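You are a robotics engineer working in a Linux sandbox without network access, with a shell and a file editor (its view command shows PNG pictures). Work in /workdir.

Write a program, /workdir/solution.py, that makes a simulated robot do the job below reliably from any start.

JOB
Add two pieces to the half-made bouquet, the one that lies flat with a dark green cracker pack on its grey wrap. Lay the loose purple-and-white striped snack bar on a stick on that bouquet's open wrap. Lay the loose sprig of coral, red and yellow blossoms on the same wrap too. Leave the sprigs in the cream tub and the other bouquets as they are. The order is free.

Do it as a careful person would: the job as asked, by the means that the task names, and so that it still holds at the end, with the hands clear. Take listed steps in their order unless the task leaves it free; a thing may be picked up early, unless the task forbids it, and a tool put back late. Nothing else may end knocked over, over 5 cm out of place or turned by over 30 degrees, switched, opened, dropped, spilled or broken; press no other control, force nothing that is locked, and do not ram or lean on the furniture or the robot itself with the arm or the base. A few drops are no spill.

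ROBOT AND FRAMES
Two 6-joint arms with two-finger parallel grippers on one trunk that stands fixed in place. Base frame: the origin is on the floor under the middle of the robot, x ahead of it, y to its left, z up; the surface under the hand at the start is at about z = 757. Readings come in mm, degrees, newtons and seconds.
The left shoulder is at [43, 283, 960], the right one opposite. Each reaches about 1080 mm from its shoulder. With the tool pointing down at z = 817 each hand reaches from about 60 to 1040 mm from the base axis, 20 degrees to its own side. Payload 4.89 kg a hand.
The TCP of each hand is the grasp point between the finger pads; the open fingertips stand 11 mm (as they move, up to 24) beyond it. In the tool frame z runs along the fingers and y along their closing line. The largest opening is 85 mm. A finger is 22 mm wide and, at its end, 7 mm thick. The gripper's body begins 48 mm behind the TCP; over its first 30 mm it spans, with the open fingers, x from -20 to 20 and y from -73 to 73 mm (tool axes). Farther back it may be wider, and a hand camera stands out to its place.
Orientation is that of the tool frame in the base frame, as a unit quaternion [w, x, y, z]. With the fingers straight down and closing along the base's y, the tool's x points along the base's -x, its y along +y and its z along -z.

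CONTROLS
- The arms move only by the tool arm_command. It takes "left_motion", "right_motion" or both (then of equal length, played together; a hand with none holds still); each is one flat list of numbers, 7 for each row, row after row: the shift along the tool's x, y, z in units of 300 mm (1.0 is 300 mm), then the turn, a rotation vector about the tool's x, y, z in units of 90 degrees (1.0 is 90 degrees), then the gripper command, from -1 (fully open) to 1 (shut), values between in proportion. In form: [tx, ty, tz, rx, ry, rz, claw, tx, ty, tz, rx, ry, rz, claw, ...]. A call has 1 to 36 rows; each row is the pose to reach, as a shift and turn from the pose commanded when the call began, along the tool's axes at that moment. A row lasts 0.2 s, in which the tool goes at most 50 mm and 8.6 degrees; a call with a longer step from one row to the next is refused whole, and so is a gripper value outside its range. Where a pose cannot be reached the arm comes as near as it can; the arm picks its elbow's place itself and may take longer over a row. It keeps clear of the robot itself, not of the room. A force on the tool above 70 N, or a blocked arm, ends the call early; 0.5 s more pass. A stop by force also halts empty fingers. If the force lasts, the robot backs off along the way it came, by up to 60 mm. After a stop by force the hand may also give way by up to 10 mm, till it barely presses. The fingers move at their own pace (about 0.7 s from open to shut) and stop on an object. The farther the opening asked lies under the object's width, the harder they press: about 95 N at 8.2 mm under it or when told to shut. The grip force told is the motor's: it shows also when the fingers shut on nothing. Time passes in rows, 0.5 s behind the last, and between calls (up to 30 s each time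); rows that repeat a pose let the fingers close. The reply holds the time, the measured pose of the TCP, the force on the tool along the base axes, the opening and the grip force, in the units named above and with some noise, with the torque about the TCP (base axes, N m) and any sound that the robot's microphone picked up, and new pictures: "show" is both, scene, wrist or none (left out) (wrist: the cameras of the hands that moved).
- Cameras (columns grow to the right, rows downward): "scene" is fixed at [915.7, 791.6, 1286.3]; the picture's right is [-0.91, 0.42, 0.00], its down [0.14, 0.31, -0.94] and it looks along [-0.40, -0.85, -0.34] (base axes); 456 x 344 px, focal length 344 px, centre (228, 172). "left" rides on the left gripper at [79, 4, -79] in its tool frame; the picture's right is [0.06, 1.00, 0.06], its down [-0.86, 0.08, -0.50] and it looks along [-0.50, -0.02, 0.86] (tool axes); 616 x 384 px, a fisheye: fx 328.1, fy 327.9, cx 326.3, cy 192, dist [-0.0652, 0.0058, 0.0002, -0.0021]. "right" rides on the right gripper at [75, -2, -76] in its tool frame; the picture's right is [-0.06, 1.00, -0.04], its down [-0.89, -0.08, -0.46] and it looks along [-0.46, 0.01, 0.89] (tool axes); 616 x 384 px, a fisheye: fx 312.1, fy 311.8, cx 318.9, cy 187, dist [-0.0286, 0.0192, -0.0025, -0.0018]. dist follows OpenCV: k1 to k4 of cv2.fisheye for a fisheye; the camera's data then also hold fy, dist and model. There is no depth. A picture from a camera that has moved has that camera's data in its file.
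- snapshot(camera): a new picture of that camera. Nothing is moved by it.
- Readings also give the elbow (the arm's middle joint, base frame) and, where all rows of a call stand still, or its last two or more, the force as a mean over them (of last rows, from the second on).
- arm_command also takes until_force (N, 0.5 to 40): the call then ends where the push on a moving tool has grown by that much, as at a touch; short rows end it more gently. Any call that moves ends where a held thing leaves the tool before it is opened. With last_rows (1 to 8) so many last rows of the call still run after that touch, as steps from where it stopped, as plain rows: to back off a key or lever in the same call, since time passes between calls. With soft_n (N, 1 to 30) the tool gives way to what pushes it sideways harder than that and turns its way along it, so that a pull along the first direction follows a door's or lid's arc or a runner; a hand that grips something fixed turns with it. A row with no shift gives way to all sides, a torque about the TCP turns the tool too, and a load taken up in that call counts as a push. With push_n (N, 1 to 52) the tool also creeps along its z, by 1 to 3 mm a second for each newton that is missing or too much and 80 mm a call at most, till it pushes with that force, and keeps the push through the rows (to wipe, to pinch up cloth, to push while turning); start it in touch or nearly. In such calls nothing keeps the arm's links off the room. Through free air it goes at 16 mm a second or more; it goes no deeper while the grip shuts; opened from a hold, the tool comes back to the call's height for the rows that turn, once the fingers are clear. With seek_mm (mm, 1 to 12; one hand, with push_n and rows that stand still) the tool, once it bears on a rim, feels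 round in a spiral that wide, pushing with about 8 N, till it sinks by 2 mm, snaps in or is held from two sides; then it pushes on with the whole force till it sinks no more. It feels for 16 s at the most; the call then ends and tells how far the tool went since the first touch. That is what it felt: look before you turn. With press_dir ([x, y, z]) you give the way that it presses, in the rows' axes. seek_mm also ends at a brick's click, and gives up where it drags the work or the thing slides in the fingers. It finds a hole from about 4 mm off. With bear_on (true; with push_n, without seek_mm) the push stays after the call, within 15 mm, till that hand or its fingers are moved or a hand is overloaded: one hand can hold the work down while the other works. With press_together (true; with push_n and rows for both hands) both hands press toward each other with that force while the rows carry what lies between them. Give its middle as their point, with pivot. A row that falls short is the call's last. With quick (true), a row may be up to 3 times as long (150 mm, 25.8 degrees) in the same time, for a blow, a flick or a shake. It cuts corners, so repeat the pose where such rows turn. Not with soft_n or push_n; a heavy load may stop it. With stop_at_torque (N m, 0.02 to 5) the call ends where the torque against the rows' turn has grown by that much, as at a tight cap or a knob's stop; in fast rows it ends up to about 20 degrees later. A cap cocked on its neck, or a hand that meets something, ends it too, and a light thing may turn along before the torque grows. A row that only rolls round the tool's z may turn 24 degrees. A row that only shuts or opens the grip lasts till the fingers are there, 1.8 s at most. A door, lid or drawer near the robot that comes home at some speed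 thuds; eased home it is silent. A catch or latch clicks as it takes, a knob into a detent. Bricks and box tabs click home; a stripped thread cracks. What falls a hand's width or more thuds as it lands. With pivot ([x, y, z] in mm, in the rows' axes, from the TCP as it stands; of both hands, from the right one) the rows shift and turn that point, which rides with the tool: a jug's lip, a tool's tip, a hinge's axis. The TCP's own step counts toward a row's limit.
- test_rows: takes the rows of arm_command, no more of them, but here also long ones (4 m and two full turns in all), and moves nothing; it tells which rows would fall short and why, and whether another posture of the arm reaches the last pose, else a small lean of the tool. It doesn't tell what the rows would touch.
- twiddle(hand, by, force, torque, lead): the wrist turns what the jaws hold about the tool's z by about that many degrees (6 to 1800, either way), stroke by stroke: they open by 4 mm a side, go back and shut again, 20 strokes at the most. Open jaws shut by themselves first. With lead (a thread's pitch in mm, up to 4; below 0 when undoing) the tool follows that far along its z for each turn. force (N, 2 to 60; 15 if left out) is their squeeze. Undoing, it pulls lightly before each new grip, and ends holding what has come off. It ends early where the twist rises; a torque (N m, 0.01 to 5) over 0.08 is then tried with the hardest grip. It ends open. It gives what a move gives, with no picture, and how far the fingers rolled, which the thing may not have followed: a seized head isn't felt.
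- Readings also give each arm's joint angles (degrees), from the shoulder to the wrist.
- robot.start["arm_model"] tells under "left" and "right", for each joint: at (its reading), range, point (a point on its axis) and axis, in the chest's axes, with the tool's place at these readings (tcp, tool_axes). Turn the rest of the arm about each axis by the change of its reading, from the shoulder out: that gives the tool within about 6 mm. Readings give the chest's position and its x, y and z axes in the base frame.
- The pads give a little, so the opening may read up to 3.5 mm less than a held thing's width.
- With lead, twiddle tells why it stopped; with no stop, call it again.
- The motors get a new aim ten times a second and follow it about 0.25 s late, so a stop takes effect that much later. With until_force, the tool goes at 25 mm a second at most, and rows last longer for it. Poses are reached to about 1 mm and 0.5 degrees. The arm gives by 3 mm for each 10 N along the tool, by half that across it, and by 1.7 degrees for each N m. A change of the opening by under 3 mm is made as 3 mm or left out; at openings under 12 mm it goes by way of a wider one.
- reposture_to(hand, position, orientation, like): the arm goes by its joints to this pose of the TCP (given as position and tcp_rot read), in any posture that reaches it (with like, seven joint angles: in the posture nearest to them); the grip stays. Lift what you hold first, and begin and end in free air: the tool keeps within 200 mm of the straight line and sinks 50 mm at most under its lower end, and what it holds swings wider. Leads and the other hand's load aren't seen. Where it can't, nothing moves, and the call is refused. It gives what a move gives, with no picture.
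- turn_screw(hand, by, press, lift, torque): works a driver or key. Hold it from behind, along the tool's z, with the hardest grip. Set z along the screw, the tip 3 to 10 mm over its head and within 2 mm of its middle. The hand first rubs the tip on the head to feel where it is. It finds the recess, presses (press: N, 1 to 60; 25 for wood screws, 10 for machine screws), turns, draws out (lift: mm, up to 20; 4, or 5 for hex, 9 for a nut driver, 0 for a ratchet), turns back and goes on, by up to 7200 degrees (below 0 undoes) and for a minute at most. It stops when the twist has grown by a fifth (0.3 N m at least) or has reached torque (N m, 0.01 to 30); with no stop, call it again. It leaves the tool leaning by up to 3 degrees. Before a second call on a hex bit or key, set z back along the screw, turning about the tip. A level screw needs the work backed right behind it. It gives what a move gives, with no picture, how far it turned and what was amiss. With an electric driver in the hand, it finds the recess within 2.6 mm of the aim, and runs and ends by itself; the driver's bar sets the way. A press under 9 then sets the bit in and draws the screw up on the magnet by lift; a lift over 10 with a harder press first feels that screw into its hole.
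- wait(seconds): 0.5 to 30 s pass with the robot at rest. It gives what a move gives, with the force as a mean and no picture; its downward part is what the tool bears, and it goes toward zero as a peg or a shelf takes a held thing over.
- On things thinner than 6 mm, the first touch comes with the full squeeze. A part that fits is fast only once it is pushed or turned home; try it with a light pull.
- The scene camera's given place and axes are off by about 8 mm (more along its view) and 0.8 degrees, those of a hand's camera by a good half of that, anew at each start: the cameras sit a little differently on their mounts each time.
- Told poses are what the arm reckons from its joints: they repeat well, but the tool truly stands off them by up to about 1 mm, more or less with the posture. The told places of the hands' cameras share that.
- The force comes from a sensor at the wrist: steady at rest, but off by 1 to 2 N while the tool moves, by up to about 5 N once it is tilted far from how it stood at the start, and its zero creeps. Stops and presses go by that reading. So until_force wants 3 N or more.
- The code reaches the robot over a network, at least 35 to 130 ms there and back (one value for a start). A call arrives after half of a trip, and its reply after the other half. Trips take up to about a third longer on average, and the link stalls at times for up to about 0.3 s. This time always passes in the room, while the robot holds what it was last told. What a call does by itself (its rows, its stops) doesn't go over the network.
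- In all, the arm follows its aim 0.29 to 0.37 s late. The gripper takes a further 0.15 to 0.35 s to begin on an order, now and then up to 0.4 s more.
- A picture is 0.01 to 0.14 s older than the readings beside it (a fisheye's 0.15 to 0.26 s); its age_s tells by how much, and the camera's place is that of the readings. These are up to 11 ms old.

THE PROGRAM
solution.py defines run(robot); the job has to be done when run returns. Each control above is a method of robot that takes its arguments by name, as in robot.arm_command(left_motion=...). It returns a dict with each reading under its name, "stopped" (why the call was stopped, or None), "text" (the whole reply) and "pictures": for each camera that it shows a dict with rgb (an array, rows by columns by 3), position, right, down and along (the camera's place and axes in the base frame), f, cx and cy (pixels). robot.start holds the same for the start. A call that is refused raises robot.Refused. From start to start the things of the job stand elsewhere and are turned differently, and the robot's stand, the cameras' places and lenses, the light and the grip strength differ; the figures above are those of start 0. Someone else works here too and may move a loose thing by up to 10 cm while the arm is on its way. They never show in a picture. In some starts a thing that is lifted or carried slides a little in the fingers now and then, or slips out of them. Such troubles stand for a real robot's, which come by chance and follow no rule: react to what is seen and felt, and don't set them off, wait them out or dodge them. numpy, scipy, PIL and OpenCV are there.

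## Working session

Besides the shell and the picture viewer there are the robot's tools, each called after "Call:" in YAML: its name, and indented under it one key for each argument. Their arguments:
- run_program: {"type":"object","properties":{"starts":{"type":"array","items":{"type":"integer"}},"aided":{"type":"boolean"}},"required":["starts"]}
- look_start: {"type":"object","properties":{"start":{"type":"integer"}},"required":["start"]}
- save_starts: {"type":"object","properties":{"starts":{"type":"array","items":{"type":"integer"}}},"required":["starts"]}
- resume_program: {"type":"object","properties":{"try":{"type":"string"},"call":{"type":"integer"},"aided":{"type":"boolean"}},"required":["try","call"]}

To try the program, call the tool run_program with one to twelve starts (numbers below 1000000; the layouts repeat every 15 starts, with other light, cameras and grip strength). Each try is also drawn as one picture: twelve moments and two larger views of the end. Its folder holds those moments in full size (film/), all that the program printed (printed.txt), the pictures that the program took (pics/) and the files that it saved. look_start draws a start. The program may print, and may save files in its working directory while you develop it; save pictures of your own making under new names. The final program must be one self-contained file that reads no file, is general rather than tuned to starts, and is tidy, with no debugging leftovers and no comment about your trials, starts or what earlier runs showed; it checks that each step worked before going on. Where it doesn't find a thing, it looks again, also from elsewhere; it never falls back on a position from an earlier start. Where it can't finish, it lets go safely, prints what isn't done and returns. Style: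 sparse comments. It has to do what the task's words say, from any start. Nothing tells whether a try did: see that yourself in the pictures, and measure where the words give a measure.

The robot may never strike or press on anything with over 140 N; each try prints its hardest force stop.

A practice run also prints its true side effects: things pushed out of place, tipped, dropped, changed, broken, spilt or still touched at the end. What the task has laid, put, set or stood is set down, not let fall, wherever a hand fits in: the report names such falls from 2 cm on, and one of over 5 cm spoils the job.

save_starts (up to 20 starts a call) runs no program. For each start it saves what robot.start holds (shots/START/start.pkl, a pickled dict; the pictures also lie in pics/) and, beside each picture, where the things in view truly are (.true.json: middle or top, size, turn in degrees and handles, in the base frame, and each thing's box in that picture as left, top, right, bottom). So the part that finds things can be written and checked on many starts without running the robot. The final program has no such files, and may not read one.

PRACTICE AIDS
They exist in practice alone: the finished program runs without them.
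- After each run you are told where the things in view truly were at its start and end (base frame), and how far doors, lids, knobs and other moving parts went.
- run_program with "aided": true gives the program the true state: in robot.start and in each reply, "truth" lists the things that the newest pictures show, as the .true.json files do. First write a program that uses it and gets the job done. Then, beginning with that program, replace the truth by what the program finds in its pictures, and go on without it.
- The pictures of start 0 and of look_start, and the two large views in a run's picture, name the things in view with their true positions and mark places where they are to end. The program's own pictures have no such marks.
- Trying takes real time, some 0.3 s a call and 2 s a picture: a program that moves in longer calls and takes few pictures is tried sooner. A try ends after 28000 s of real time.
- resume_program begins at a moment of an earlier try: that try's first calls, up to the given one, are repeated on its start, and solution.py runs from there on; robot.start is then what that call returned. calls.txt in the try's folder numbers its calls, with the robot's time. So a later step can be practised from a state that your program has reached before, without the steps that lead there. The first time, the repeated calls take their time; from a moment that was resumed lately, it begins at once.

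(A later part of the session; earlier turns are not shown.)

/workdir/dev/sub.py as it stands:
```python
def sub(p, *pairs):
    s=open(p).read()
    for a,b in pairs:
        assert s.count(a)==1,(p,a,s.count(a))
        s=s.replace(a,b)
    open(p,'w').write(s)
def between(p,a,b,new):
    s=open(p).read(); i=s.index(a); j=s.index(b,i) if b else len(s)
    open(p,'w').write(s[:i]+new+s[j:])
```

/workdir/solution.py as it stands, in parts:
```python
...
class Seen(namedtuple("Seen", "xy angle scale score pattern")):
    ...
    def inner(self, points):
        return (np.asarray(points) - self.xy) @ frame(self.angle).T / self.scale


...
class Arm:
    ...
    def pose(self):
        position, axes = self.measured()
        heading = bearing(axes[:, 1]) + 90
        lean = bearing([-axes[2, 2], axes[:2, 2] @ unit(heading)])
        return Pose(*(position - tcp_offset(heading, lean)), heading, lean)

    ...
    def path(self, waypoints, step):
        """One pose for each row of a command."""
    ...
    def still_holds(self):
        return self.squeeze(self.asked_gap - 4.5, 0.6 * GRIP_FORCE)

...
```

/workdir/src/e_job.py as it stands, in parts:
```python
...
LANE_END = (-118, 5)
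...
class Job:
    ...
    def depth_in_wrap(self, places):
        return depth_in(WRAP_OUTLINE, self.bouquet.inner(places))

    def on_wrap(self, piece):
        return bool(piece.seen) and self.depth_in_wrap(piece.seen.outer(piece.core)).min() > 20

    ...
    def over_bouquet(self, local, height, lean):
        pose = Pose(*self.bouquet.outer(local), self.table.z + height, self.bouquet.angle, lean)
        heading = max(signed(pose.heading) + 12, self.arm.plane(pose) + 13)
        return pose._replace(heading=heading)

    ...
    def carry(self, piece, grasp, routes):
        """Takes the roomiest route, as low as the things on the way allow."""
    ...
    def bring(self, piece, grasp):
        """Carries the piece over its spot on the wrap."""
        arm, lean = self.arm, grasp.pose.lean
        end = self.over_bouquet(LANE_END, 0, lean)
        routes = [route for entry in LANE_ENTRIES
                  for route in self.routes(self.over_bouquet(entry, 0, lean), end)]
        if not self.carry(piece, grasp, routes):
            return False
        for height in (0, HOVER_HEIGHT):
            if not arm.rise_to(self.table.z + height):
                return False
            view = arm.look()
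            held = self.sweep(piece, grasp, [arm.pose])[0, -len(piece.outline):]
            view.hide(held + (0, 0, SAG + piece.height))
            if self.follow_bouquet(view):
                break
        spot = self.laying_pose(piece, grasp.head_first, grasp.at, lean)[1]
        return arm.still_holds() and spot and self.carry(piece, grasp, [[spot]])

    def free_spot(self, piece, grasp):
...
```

```bash
cd /workdir && sed -n 118,172p src/e_job.py; cat dev/drops.py; cat dev/resume.py; cat dev/hook.py; ls runs/048_start200013 | head -80
```

```text
    def find(self, piece, views, radius, least, centre=None):
        ground = self.table
        if centre is not None:
            ground = ground._replace(z=ground.z + np.clip(self.depth_in_wrap(centre) / 5, 0, 12))
        fits = [fit for view in views
                for fit in piece.fits(view, ground, view.origin[:2] if centre is None else centre,
                                      radius, self.may_be_loose, piece.seen)]
        seen = best_of(fits, least)
        piece.seen = seen and seen._replace(scale=self.table.scale)
        return piece.seen

    def search(self, piece):
        """Looks under the hand, then everywhere; near the hand a poorer match will do at last."""
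        self.arm.asked_gap = FULL_GAP
        self.arm.rise_to(self.table.z + LOOK_HEIGHT)
        here, views = self.arm.pose[:2], [self.arm.look()]
        if self.find(piece, views, 220, SURE):
            return True
        lane = [self.over_bouquet(spot, LOOK_HEIGHT + 30, 25)
                for spot in LANE_SPOTS if self.arm.side == "right"]
        for pose in lane + [self.arm.mirrored(pose) for pose in SURVEY[::-1]]:
            views.append(self.look_from(pose))
            if self.find(piece, views[-1:], SIGHT, SURE):
                return True
        return bool(self.find(piece, views, 150, LIKELY, here))

    def depth_in_wrap(self, places):
        return depth_in(WRAP_OUTLINE, self.bouquet.inner(places))

    def on_wrap(self, piece):
        return bool(piece.seen) and self.depth_in_wrap(piece.seen.outer(piece.core)).min() > 20

    def done(self, piece):
        return piece.laid and self.on_wrap(piece)

    def lies_left(self, piece):
        return piece.seen and piece.seen.xy[1] > 120 and self.bouquet.inner(piece.seen.xy)[1] > 150

    def over_bouquet(self, local, height, lean):
        pose = Pose(*self.bouquet.outer(local), self.table.z + height, self.bouquet.angle, lean)
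        heading = max(signed(pose.heading) + 12, self.arm.plane(pose) + 13)
        return pose._replace(heading=heading)

    def laying_pose(self, piece, head_first, at, lean):
        """The rank and the pose of the best spot that is in reach."""
        for rank, (ahead, left) in enumerate(piece.spots(head_first)):
            pose = self.over_bouquet((ahead + (at if head_first else -at), left), 10, lean)
            if self.arm.slack(pose, pose._replace(z=pose.z + 60)) > 0 and not self.wrist_lift(pose):
                return rank, pose
        return None, None

    def lift_needed(self, points, things, margin):
        """How far each set of points has to rise to clear the things by the margin."""
        lifts = np.zeros(points.shape[:-1])


def run(robot):
    j = Job(robot); j.survey(); a = j.arm; p = getattr(j, PIECE)
    for drop in [*DROPS, None]:
        for k in range(4):
            if not (p.seen or j.search(p)): print('LOST'); return
            print('at', np.int32(j.bouquet.inner(p.seen.xy)), end=' ')
            g = j.aim(p)
            if g and j.grip(p, g): break
            j.put_back(); print('FAIL')
        else: return
        print('OK'); p.tried, p.missed = [], []
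        if drop is None: break
        end = j.over_bouquet(LANE_END, 0, g.pose.lean)
        j.carry(p, g, [r for e in LANE_ENTRIES for r in j.routes(j.over_bouquet(e, 0, g.pose.lean), end)])
        a.go(j.over_bouquet(drop, 66, g.pose.lean)); a.jaws(60)
        a.rise_to(j.table.z + LOOK_HEIGHT); v = a.look(); j.find(p, [v], 220, SURE); j.follow_bouquet(v)
    j.put_back()
# solution.py that goes on from a surveyed state: python3 dev/resume.py RUN
exec(open('/workdir/dev/pics.py').read())
j=from_pics(sys.argv[1]); r=lambda a:np.round(a,3).tolist()
src=''.join(open(f).read() for f in sorted(glob.glob('/workdir/src/*.py')))
open('/workdir/solution.py','w').write(src+f'''

def _restored(j):
    j.arm.mount[:] = {r(j.arm.mount)}
    j.arm.table = Table({j.table.z:.2f}, np.float32({r(j.table.tone)}), {j.table.scale:.3f})
    j.bouquet = Seen(np.array({r(j.bouquet.xy)}), {j.bouquet.angle:.2f}, {j.bouquet.scale:.3f}, 1, BOUQUET)
    j.tall_things = [(np.array(o), h) for o, h in {[(r(o),float(h)) for o,h in j.tall_things]}]
    j.neighbours = [(j.bouquet.outer(o), 400) for o in NEIGHBOUR_OUTLINES]
Job.survey = _restored
'''+open('/workdir/dev/hook.py').read())


import pickle as _pk, sys as _sys
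_n = [0]; _T = {}
def _fmt(r):
    if isinstance(r, Seen): return '(%d %d a%d s%.2f)' % (*r.xy, signed(r.angle), r.score) + ('B' if r.pattern in (BAR_BACK, SPRIG_BACK) else '')
    if isinstance(r, Grasp): return '(h%d l%d %s%d)' % (r.pose.heading % 360, r.pose.lean, 'nat' if r.head_first else 'rev', r.at)
    return '%.1f' % r if isinstance(r, float) else str(r)[:1]
_look = Arm.look
def _saving(self):
    z = self.table.z if self.table else 730; v = _look(self); _n[0] += 1
    for st in (self.robot.start, self.state)[_n[0] > 1:]:
        for x in st.get('truth') or []: _T[x['name']] = x
    f = _sys._getframe(1); tag = f.f_code.co_name
    if tag == 'look_from': tag = f.f_back.f_code.co_name.strip('<>')
    _pk.dump(dict(pic=v.picture, position=self.measured()[0], axes=v.axes, gap=self.gap, truth=dict(_T), z0=z), open(f'v{_n[0]:02d}_{tag}.pkl', 'wb'))
    return v
Arm.look = _saving
def _wrap(name, extra):
    f = getattr(Job, name)
    def g(self, *a, **k):
        r = f(self, *a, **k); print(extra(self, r, *a), end='\n' if name in ('attempt', 'survey') else ' '); return r
    setattr(Job, name, g)
_why = lambda j, r: '' if r else '[t%d %s %s]' % (j.arm.state['clock'], np.int32(j.arm.pose), (j.arm.state['stopped'] or '')[30:60])
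_wrap('survey', lambda j, r: 'z%.1f S%.2f bq%s tall%d' % (j.table.z, j.table.scale, _fmt(j.bouquet), len(j.tall_things)) + str([np.int32(o.mean(0)).tolist() for o, h in j.tall_things]))
_wrap('find', lambda j, r, p, *a: p.name[-3:] + _fmt(r))
_wrap('follow_bouquet', lambda j, r, *a: 'bq' + (_fmt(j.bouquet) if r else 'NONE'))
_wrap('aim', lambda j, r, *a: 'aim' + _fmt(r) + _why(j, r))
_wrap('touch_down', lambda j, r, *a: 'touch' + _fmt(r and float(r - j.table.z)))
_wrap('grip', lambda j, r, *a: 'grip%s %.0fmm %.0fN' % (_why(j, r), j.arm.gap, j.arm.state[j.arm.side + '_finger_force']))
_wrap('bring', lambda j, r, *a: 'bring%s %.0fmm %.0fN' % (_why(j, r), j.arm.gap, j.arm.state['right_finger_force']))
_wrap('change_hands', lambda j, r: '<%s z%.1f>' % (j.arm.side, j.table.z))
_wrap('attempt', lambda j, r, p: '=> ' + (str(np.int32(j.bouquet.inner(p.seen.xy))) if p.seen else '-'))

_feel = Arm.feel_down
def _feeling(self, *a, **k):
    r = _feel(self, *a, **k); f = _sys._getframe(1)
    if f.f_code.co_name in ('set_down', 'lay'): print('down%s%.0f' % (str(r)[0], self.pose.z - f.f_locals['self'].table.z), end=' ')
    return r
Arm.feel_down = _feeling
calls.txt
film
film.png
pics
printed.txt
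solution.py
v01_search.pkl
v02_search.pkl
v03_search.pkl
v04_search.pkl
v05_search.pkl
v06_aim.pkl
v07_straddle.pkl
v08_run.pkl
v09_aim.pkl
v10_straddle.pkl
v11_run.pkl
v12_aim.pkl
v13_straddle.pkl
v14_run.pkl
v15_aim.pkl
v16_straddle.pkl
v17_run.pkl
v18_aim.pkl
v19_straddle.pkl
v20_run.pkl
v21_aim.pkl
v22_straddle.pkl
v23_run.pkl
v24_aim.pkl
v25_straddle.pkl
v26_aim.pkl
v27_straddle.pkl
v28_aim.pkl
v29_aim.pkl
v30_straddle.pkl
v31_aim.pkl
v32_aim.pkl
v33_straddle.pkl
v34_straddle.pkl
```

```bash
cd /workdir && cat runs/048_start200013/printed.txt | tail -20; cat dev/mos.py; python3 dev/mos.py 3 runs/048_start200013/v2[3-7]*.pkl runs/048_start200013/v3[034]*.pkl
```

```text
z766.2 S0.98 bq(998 -202 a19 s1.00) tall2[[497, -455], [834, -62]]
barN barN barN barN bar(500 184 a70 s0.97) at [-343  546] bar(499 183 a70 s0.97) aim(h70 l30 nat0) touch8.3 touch0.7 bar(499 181 a70 s0.58) grip 40mm 34N OK
bar(881 -227 a36 s1.00) bq(997 -200 a18 s0.73) at [-121   11] bar(880 -228 a35 s0.93) aim(h35 l30 nat0) touch11.3 touch0.5 bar(881 -231 a39 s0.50) grip 39mm 28N OK
bar(901 -210 a33 s0.98) bq(996 -198 a18 s0.75) at [-96  19] bar(901 -211 a32 s0.87) aim(h32 l30 nat0) touch14.6 touch5.0 bar(899 -213 a31 s0.47) grip 38mm 32N OK
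bar(924 -230 a31 s0.99) bq(998 -199 a18 s0.70) at [-81  -6] bar(925 -229 a31 s0.77) aim(h31 l36 nat26) touch17.4 touch10.6 bar(925 -230 a29 s0.45) grip 39mm 28N OK
bar(920 -228 a31 s0.86) bq(998 -199 a18 s0.71) at [-85  -2] bar(920 -227 a32 s0.81) aim(h32 l30 nat26) touch16.3 touch7.7 bar(920 -228 a32 s0.35) grip 39mm 28N OK
bar(855 -292 a35 s0.90) bq(999 -199 a18 s0.77) at [-169  -44] bar(855 -291 a33 s0.85) aim(h33 l30 nat0) touch8.4 touch0.7 bar(853 -292 a33 s0.55) grip 40mm 31N OK
bar(962 -196 a31 s0.86) bq(998 -198 a17 s0.59) at [-34  13] bar(965 -195 a31 s0.80) aim(h43 l36 nat0) touch21.4 touch21.2 bar(962 -196 a27 s0.47) grip[t296 [ 965 -195  789   42   36] ] 25mm 2N FAIL
at [-34  12] bar(962 -193 a41 s0.75) aim(h41 l48 nat0) touch21.5 touch20.4 bar(963 -193 a42 s0.52) grip[t329 [ 962 -193  787   40   47] ] 26mm 1N FAIL
at [-32  15] bar(959 -189 a41 s0.72) bar(960 -190 a41 s0.77) aim(h41 l42 nat14) touch20.9 touch19.8 bar(959 -191 a38 s0.49) grip[t366 [ 969 -181  788   41   41] ] 26mm 7N FAIL
at [-36  18] bar(955 -187 a42 s0.87) bar(956 -187 a43 s0.77) aim(h43 l36 nat0) touch20.3 touch19.8 bar(953 -187 a38 s0.50) touch19.2 bar(953 -186 a37 s0.48) grip[t412 [ 955 -186  788   43   36]  the held thing left the tool;] 26mm 0N FAIL
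import sys,cv2,numpy as np,pickle
def mosaic(ims,cols):
    h=max(i.shape[0] for i in ims);w=max(i.shape[1] for i in ims)
    ims=[np.pad(i,((0,h-i.shape[0]),(0,w-i.shape[1]),(0,0))) for i in ims]
    while len(ims)%cols: ims.append(ims[0]*0)
    return np.vstack([np.hstack(ims[i:i+cols]) for i in range(0,len(ims),cols)])
if __name__=='__main__':
    ims=[]
    for f in sys.argv[2:]:
        im=cv2.imread(f) if f.endswith('png') else pickle.load(open(f,'rb'))['pic']['rgb'][...,::-1].copy()
        cv2.putText(im,f[-34:],(4,14),0,0.45,(0,255,255),1); ims.append(im)
    cv2.imwrite('t.png',mosaic(ims,int(sys.argv[1])))
```

View /workdir/t.png

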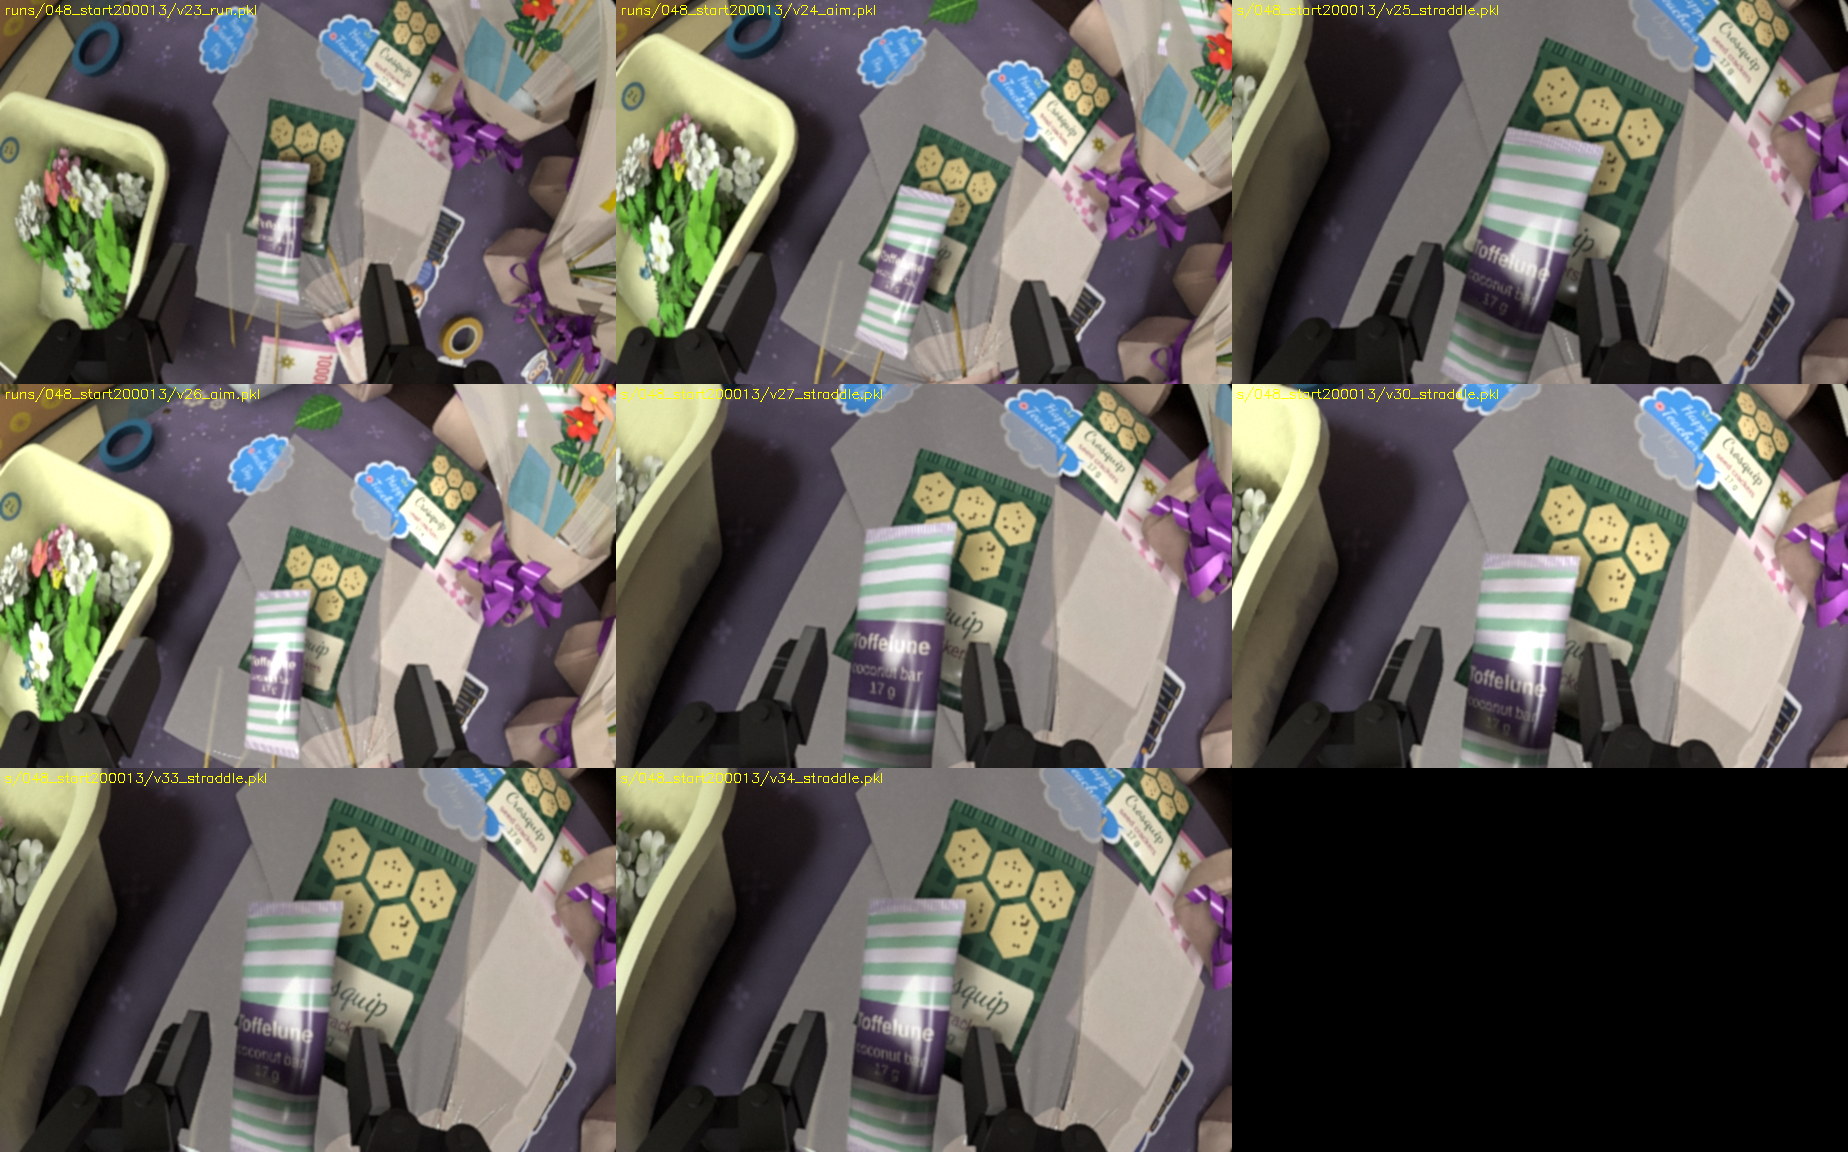

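```bash
cd /workdir && python3 - <<'E'
import sys; sys.path.insert(0,'dev')
from sub import sub
sub('src/e_job.py',('''        return piece.laid and self.on_wrap(piece)
''','''        """A piece that slipped onto the wrap is laid anew, unless the jaws cannot get it there."""
        misses = sum(self.depth_in_wrap(pose[:2]) > 20 for pose in piece.tried)
        return self.on_wrap(piece) and (piece.laid or misses > 2)
'''))
E
python3 dev/resume.py 043_start200011 && cat dev/drops.py >> solution.py && echo "PIECE='sprig'; DROPS=[(-160,-20),(-110,5),(-80,-10),(-50,-25),(-15,-35)]" >> solution.py; sed -n 20,30p runs/043_start200011/calls.txt | cut -c1-150
```

```text
20 21.9 s arm_command
21 23.0 s wait
22 23.2 s snapshot
23 26.1 s test_rows
24 27.6 s arm_command
25 28.8 s wait
26 28.9 s snapshot
27 35.9 s test_rows
28 42.5 s arm_command
29 43.6 s wait
30 43.8 s snapshot
```

Call:
resume_program:
  try: "043_start200011"
  call: 26

```text
start 200011: the program ran to its end; ended at 292 s after 173 calls; force stops 0; side effects: bouquet in work is still touched; picture: runs/049_start200011/film.png
truly, at the start (base frame, mm): coconut bar on a stick middle [309.0, -82.0, 667.0], turned 178.0 degrees; half-made bouquet middle [912.0, -34.0, 681.0], turned -23.0 degrees; coral blossom sprig middle [482.0, -112.0, 673.0], turned -135.0 degrees; dark grey film offcut middle [661.0, -349.0, 661.0], its own corners [[646.0, -333.0, 661.0], [656.0, -370.0, 661.0], [676.0, -365.0, 661.0], [666.0, -328.0, 661.0]], 100% lying open; card trimming middle [646.0, -314.0, 663.0], turned 61.0 degrees; card trimming middle [635.0, -314.0, 663.0], turned 84.0 degrees; orange carrying handle middle [510.0, -289.0, 724.0], turned to -0.0 degrees (shut 0.0, open 95.0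); cream film offcut middle [621.0, -304.0, 661.0], its own corners [[612.0, -292.0, 661.0], [623.0, -319.0, 661.0], [631.0, -316.0, 661.0], [620.0, -289.0, 661.0]], 100% lying open; card trimming middle [637.0, -293.0, 663.0], turned -10.0 degrees; card trimming middle [656.0, -285.0, 663.0], turned -69.0 degrees; grey film offcut middle [657.0, -290.0, 661.0], its own corners [[638.0, -269.0, 661.0], [649.0, -317.0, 661.0], [676.0, -311.0, 661.0], [665.0, -263.0, 661.0]], 100% lying open; card trimming middle [656.0, -283.0, 664.0], turned 4.0 degrees; craft case lid middle [500.0, -290.0, 714.0], turned to -0.0 degrees (shut 0.0, open 112.0); card trimming middle [633.0, -270.0, 663.0], turned -18.0 degrees; pink film offcut middle [620.0, -268.0, 661.0], its own corners [[614.0, -262.0, 661.0], [617.0, -277.0, 661.0], [627.0, -274.0, 661.0], [623.0, -259.0, 661.0]], 100% lying open; blue tape dispenser middle [821.0, -417.0, 670.0], turned -85.0 degrees
truly, at the end (base frame, mm): coconut bar on a stick middle [309.0, -82.0, 667.0], turned 178.0 degrees; half-made bouquet middle [916.0, -38.0, 680.0], turned -31.0 degrees; coral blossom sprig middle [833.0, -77.0, 683.0], turned -165.0 degrees; short skewer middle [823.0, -34.0, 662.0], turned -133.0 degrees; short skewer middle [849.0, -43.0, 662.0], turned -160.0 degrees; pink play banknote middle [766.0, -128.0, 661.0], its own corners [[692.0, -144.0, 661.0], [727.0, -193.0, 661.0], [841.0, -112.0, 661.0], [806.0, -63.0, 661.0]], 100% lying open; lobed leaf sprig middle [766.0, 30.0, 707.0], turned 16.0 degrees; jasmine sprig middle [799.0, 51.0, 715.0], turned 23.0 degrees; spare owl topper middle [935.0, -135.0, 661.0], turned 17.0 degrees; long foliage bunch middle [767.0, 48.0, 679.0], turned -67.0 degrees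; clear tape roll middle [922.0, -187.0, 666.0], turned -85.0 degrees; greeting topper on a stick middle [846.0, -224.0, 662.0], turned -19.0 degrees; cream flower tub middle [757.0, 73.0, 702.0], turned -66.0 degrees; lilac blossom sprig middle [791.0, 95.0, 708.0], turned -55.0 degrees; white blossom sprig middle [749.0, 101.0, 695.0], turned 57.0 degrees; half-hidden play banknote middle [1009.0, -67.0, 661.0], its own corners [[933.0, -59.0, 661.0], [951.0, -116.0, 661.0], [1084.0, -76.0, 661.0], [1067.0, -18.0, 661.0]], 100% lying open
truly, parts that move: orange carrying handle turns from 0 (shut) to 95 (open) degrees: -0 at the start, -0 to -0 on the way, -0 at the end; craft case lid turns from 0 (shut) to 112 (open) degrees: -0 at the start, -0 to -0 on the way, -0 at the end; orange clasp turns from 0 (shut) to 80 (open) degrees: -0 at the start, -0 to -0 on the way, -0 at the end
z661.4 S0.86 bq(912 -34 a24 s1.00) tall2[[499, -289], [757, 72]]
rigN rigN rigN rig(484 -109 a56 s0.81) at [-484  130] rig(480 -110 a57 s0.93) aim(h57 l30 nat8) touch-0.4 rig(480 -111 a57 s0.87) grip 28mm 21N OK
rig(762 -129 a36 s0.90) bq(912 -34 a24 s0.75) at [-203  -29] rig(761 -130 a36 s0.90) aim(h36 l30 nat8) touch-0.7 rig(761 -130 a36 s0.86) grip 22mm 22N OK
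rig(804 -79 a49 s0.89) bq(912 -34 a24 s0.69) at [-134    3] rig(805 -79 a49 s0.89) aim(h49 l30 nat8) touch-0.1 rig(804 -79 a49 s0.78) grip 35mm 37N OK
rig(844 -55 a35 s0.88) bq(908 -26 a20 s0.75) at [-81  -6] rig(844 -56 a35 s0.88) aim(h35 l48 nat22) touch14.2 rig(844 -56 a34 s0.79) grip 40mm 37N OK
rig(841 -75 a18 s0.78) bq(908 -25 a19 s0.69) at [-92 -28] rig(841 -77 a18 s0.78) aim(h30 l30 nat8) touch36.5 grip[t227 [848 -74 691  30  29]  the force on the tool changed] 66mm 0N FAIL
at [-93 -29] rig(842 -75 a17 s0.79) aim(h29 l30 nat-6) touch31.6 grip[t240 [837 -77 686  29  30]  the force on the tool changed] 66mm 0N FAIL
at [-91 -29] rig(841 -75 a17 s0.79) aim(h29 l30 nat22) touch25.0 rig(837 -79 a15 s0.73) touch24.4 rig(836 -80 a14 s0.73) grip[t276 [861 -72 690  29  30] ] 13mm 0N FAIL
at [-99 -31] rig(829 -75 a24 s0.82) aim(h24 l30 nat-6) touch32.0 grip[t292 [825 -76 687  24  29]  the force on the tool changed] 66mm 1N FAIL
```

```bash
cd /workdir && ls runs/049_start200011/*.pkl | xargs -n1 basename | tr '\n' ' '; python3 dev/mos.py 3 $(ls runs/049_start200011/v*.pkl | tail -9)
```

```text
v01_search.pkl v02_search.pkl v03_search.pkl v04_search.pkl v05_aim.pkl v06_straddle.pkl v07_run.pkl v08_aim.pkl v09_straddle.pkl v10_run.pkl v11_aim.pkl v12_straddle.pkl v13_run.pkl v14_aim.pkl v15_straddle.pkl v16_run.pkl v17_aim.pkl v18_aim.pkl v19_aim.pkl v20_straddle.pkl v21_straddle.pkl v22_aim.pkl 
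```

View /workdir/t.png

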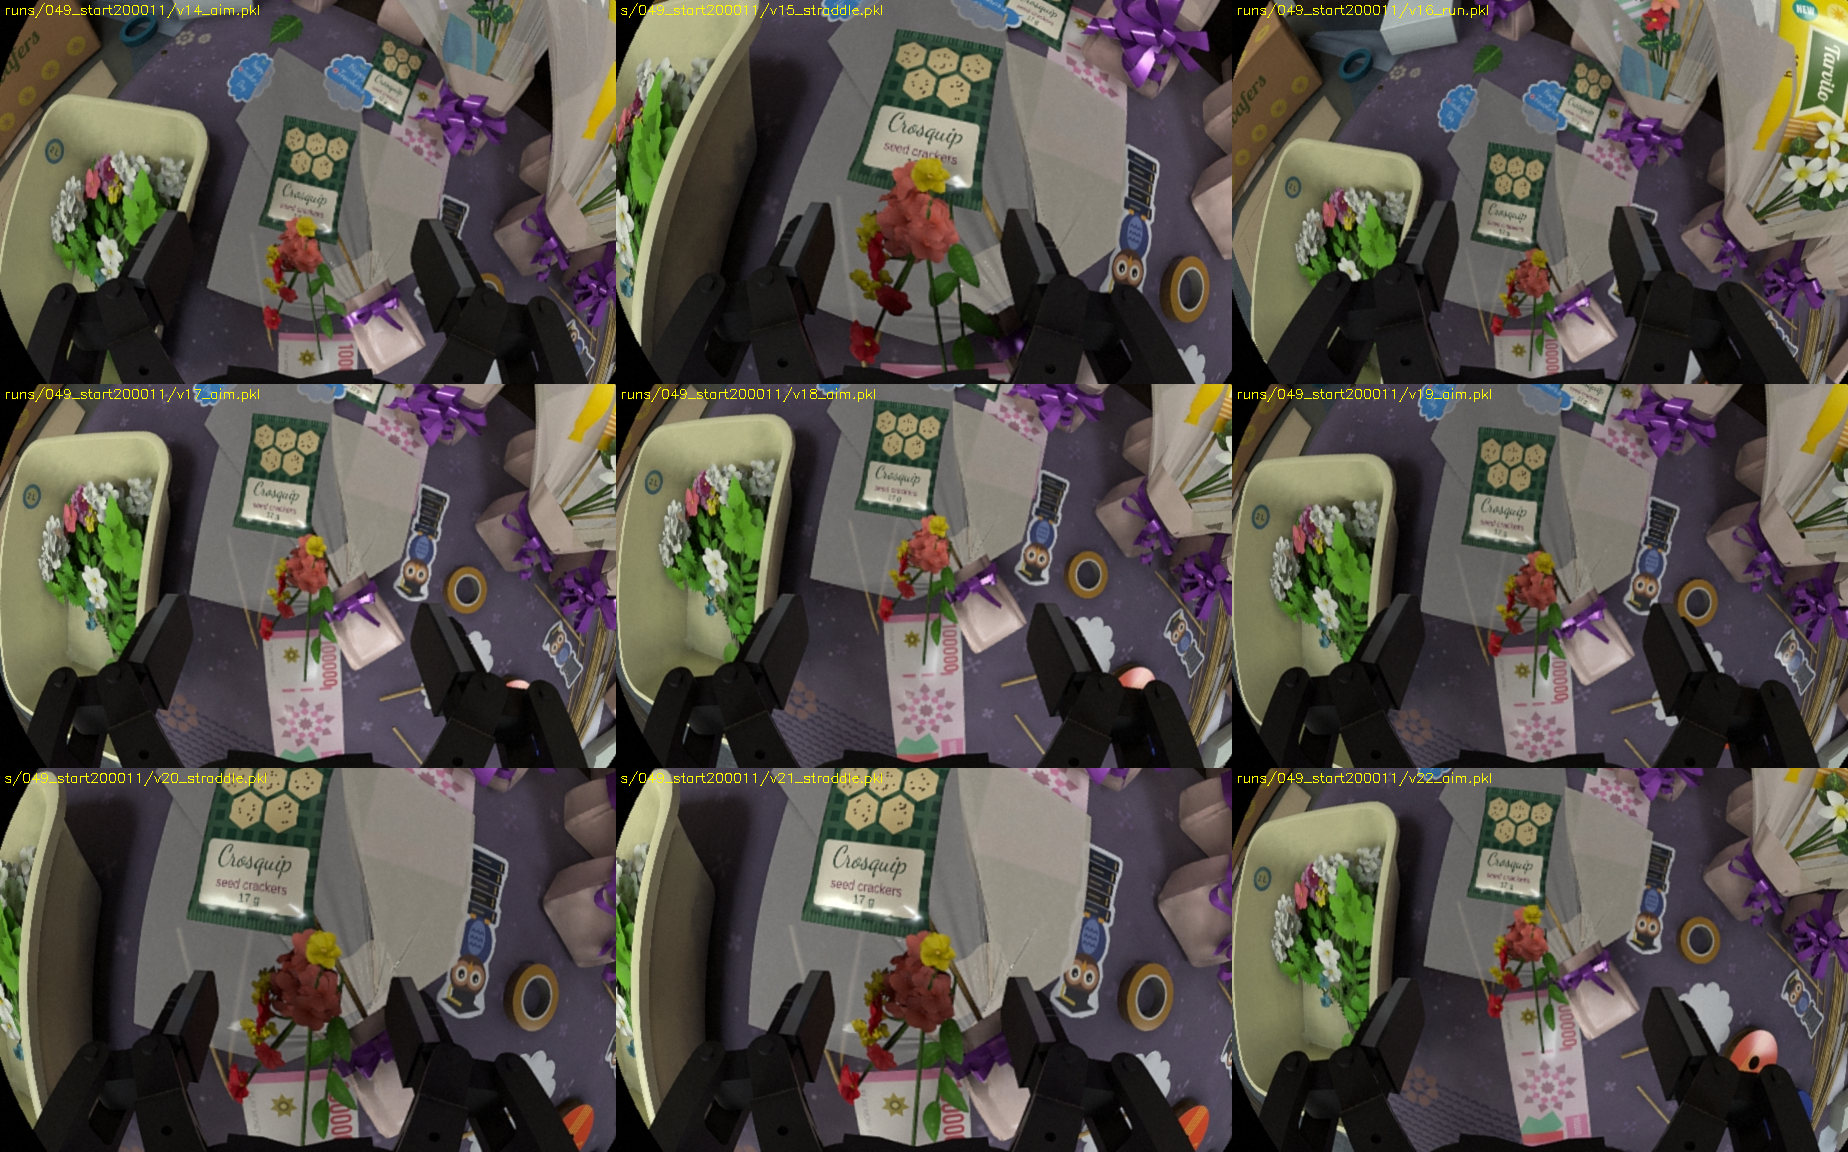

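```bash
cd /workdir && grep -n "misses" src/e_job.py && python3 - <<'E'
import sys; sys.path.insert(0,'dev')
from sub import sub
sub('src/e_job.py',('''        return arm.still_holds() and spot and self.carry(piece, grasp, [[spot]])
''','''        if not (arm.still_holds() and spot):
            return False
        past_bow = self.over_bouquet((self.bouquet.inner(spot[:2])[0] - 30, LANE_END[1]), 0, lean)
        return self.carry(piece, grasp, [[past_bow, spot]])
'''))
E
cat src/*.py dev/hook.py > solution.py; python3 -c "import solution"
```

```text
153:        misses = sum(self.depth_in_wrap(pose[:2]) > 20 for pose in piece.tried)
154:        return self.on_wrap(piece) and (piece.laid or misses > 2)
```

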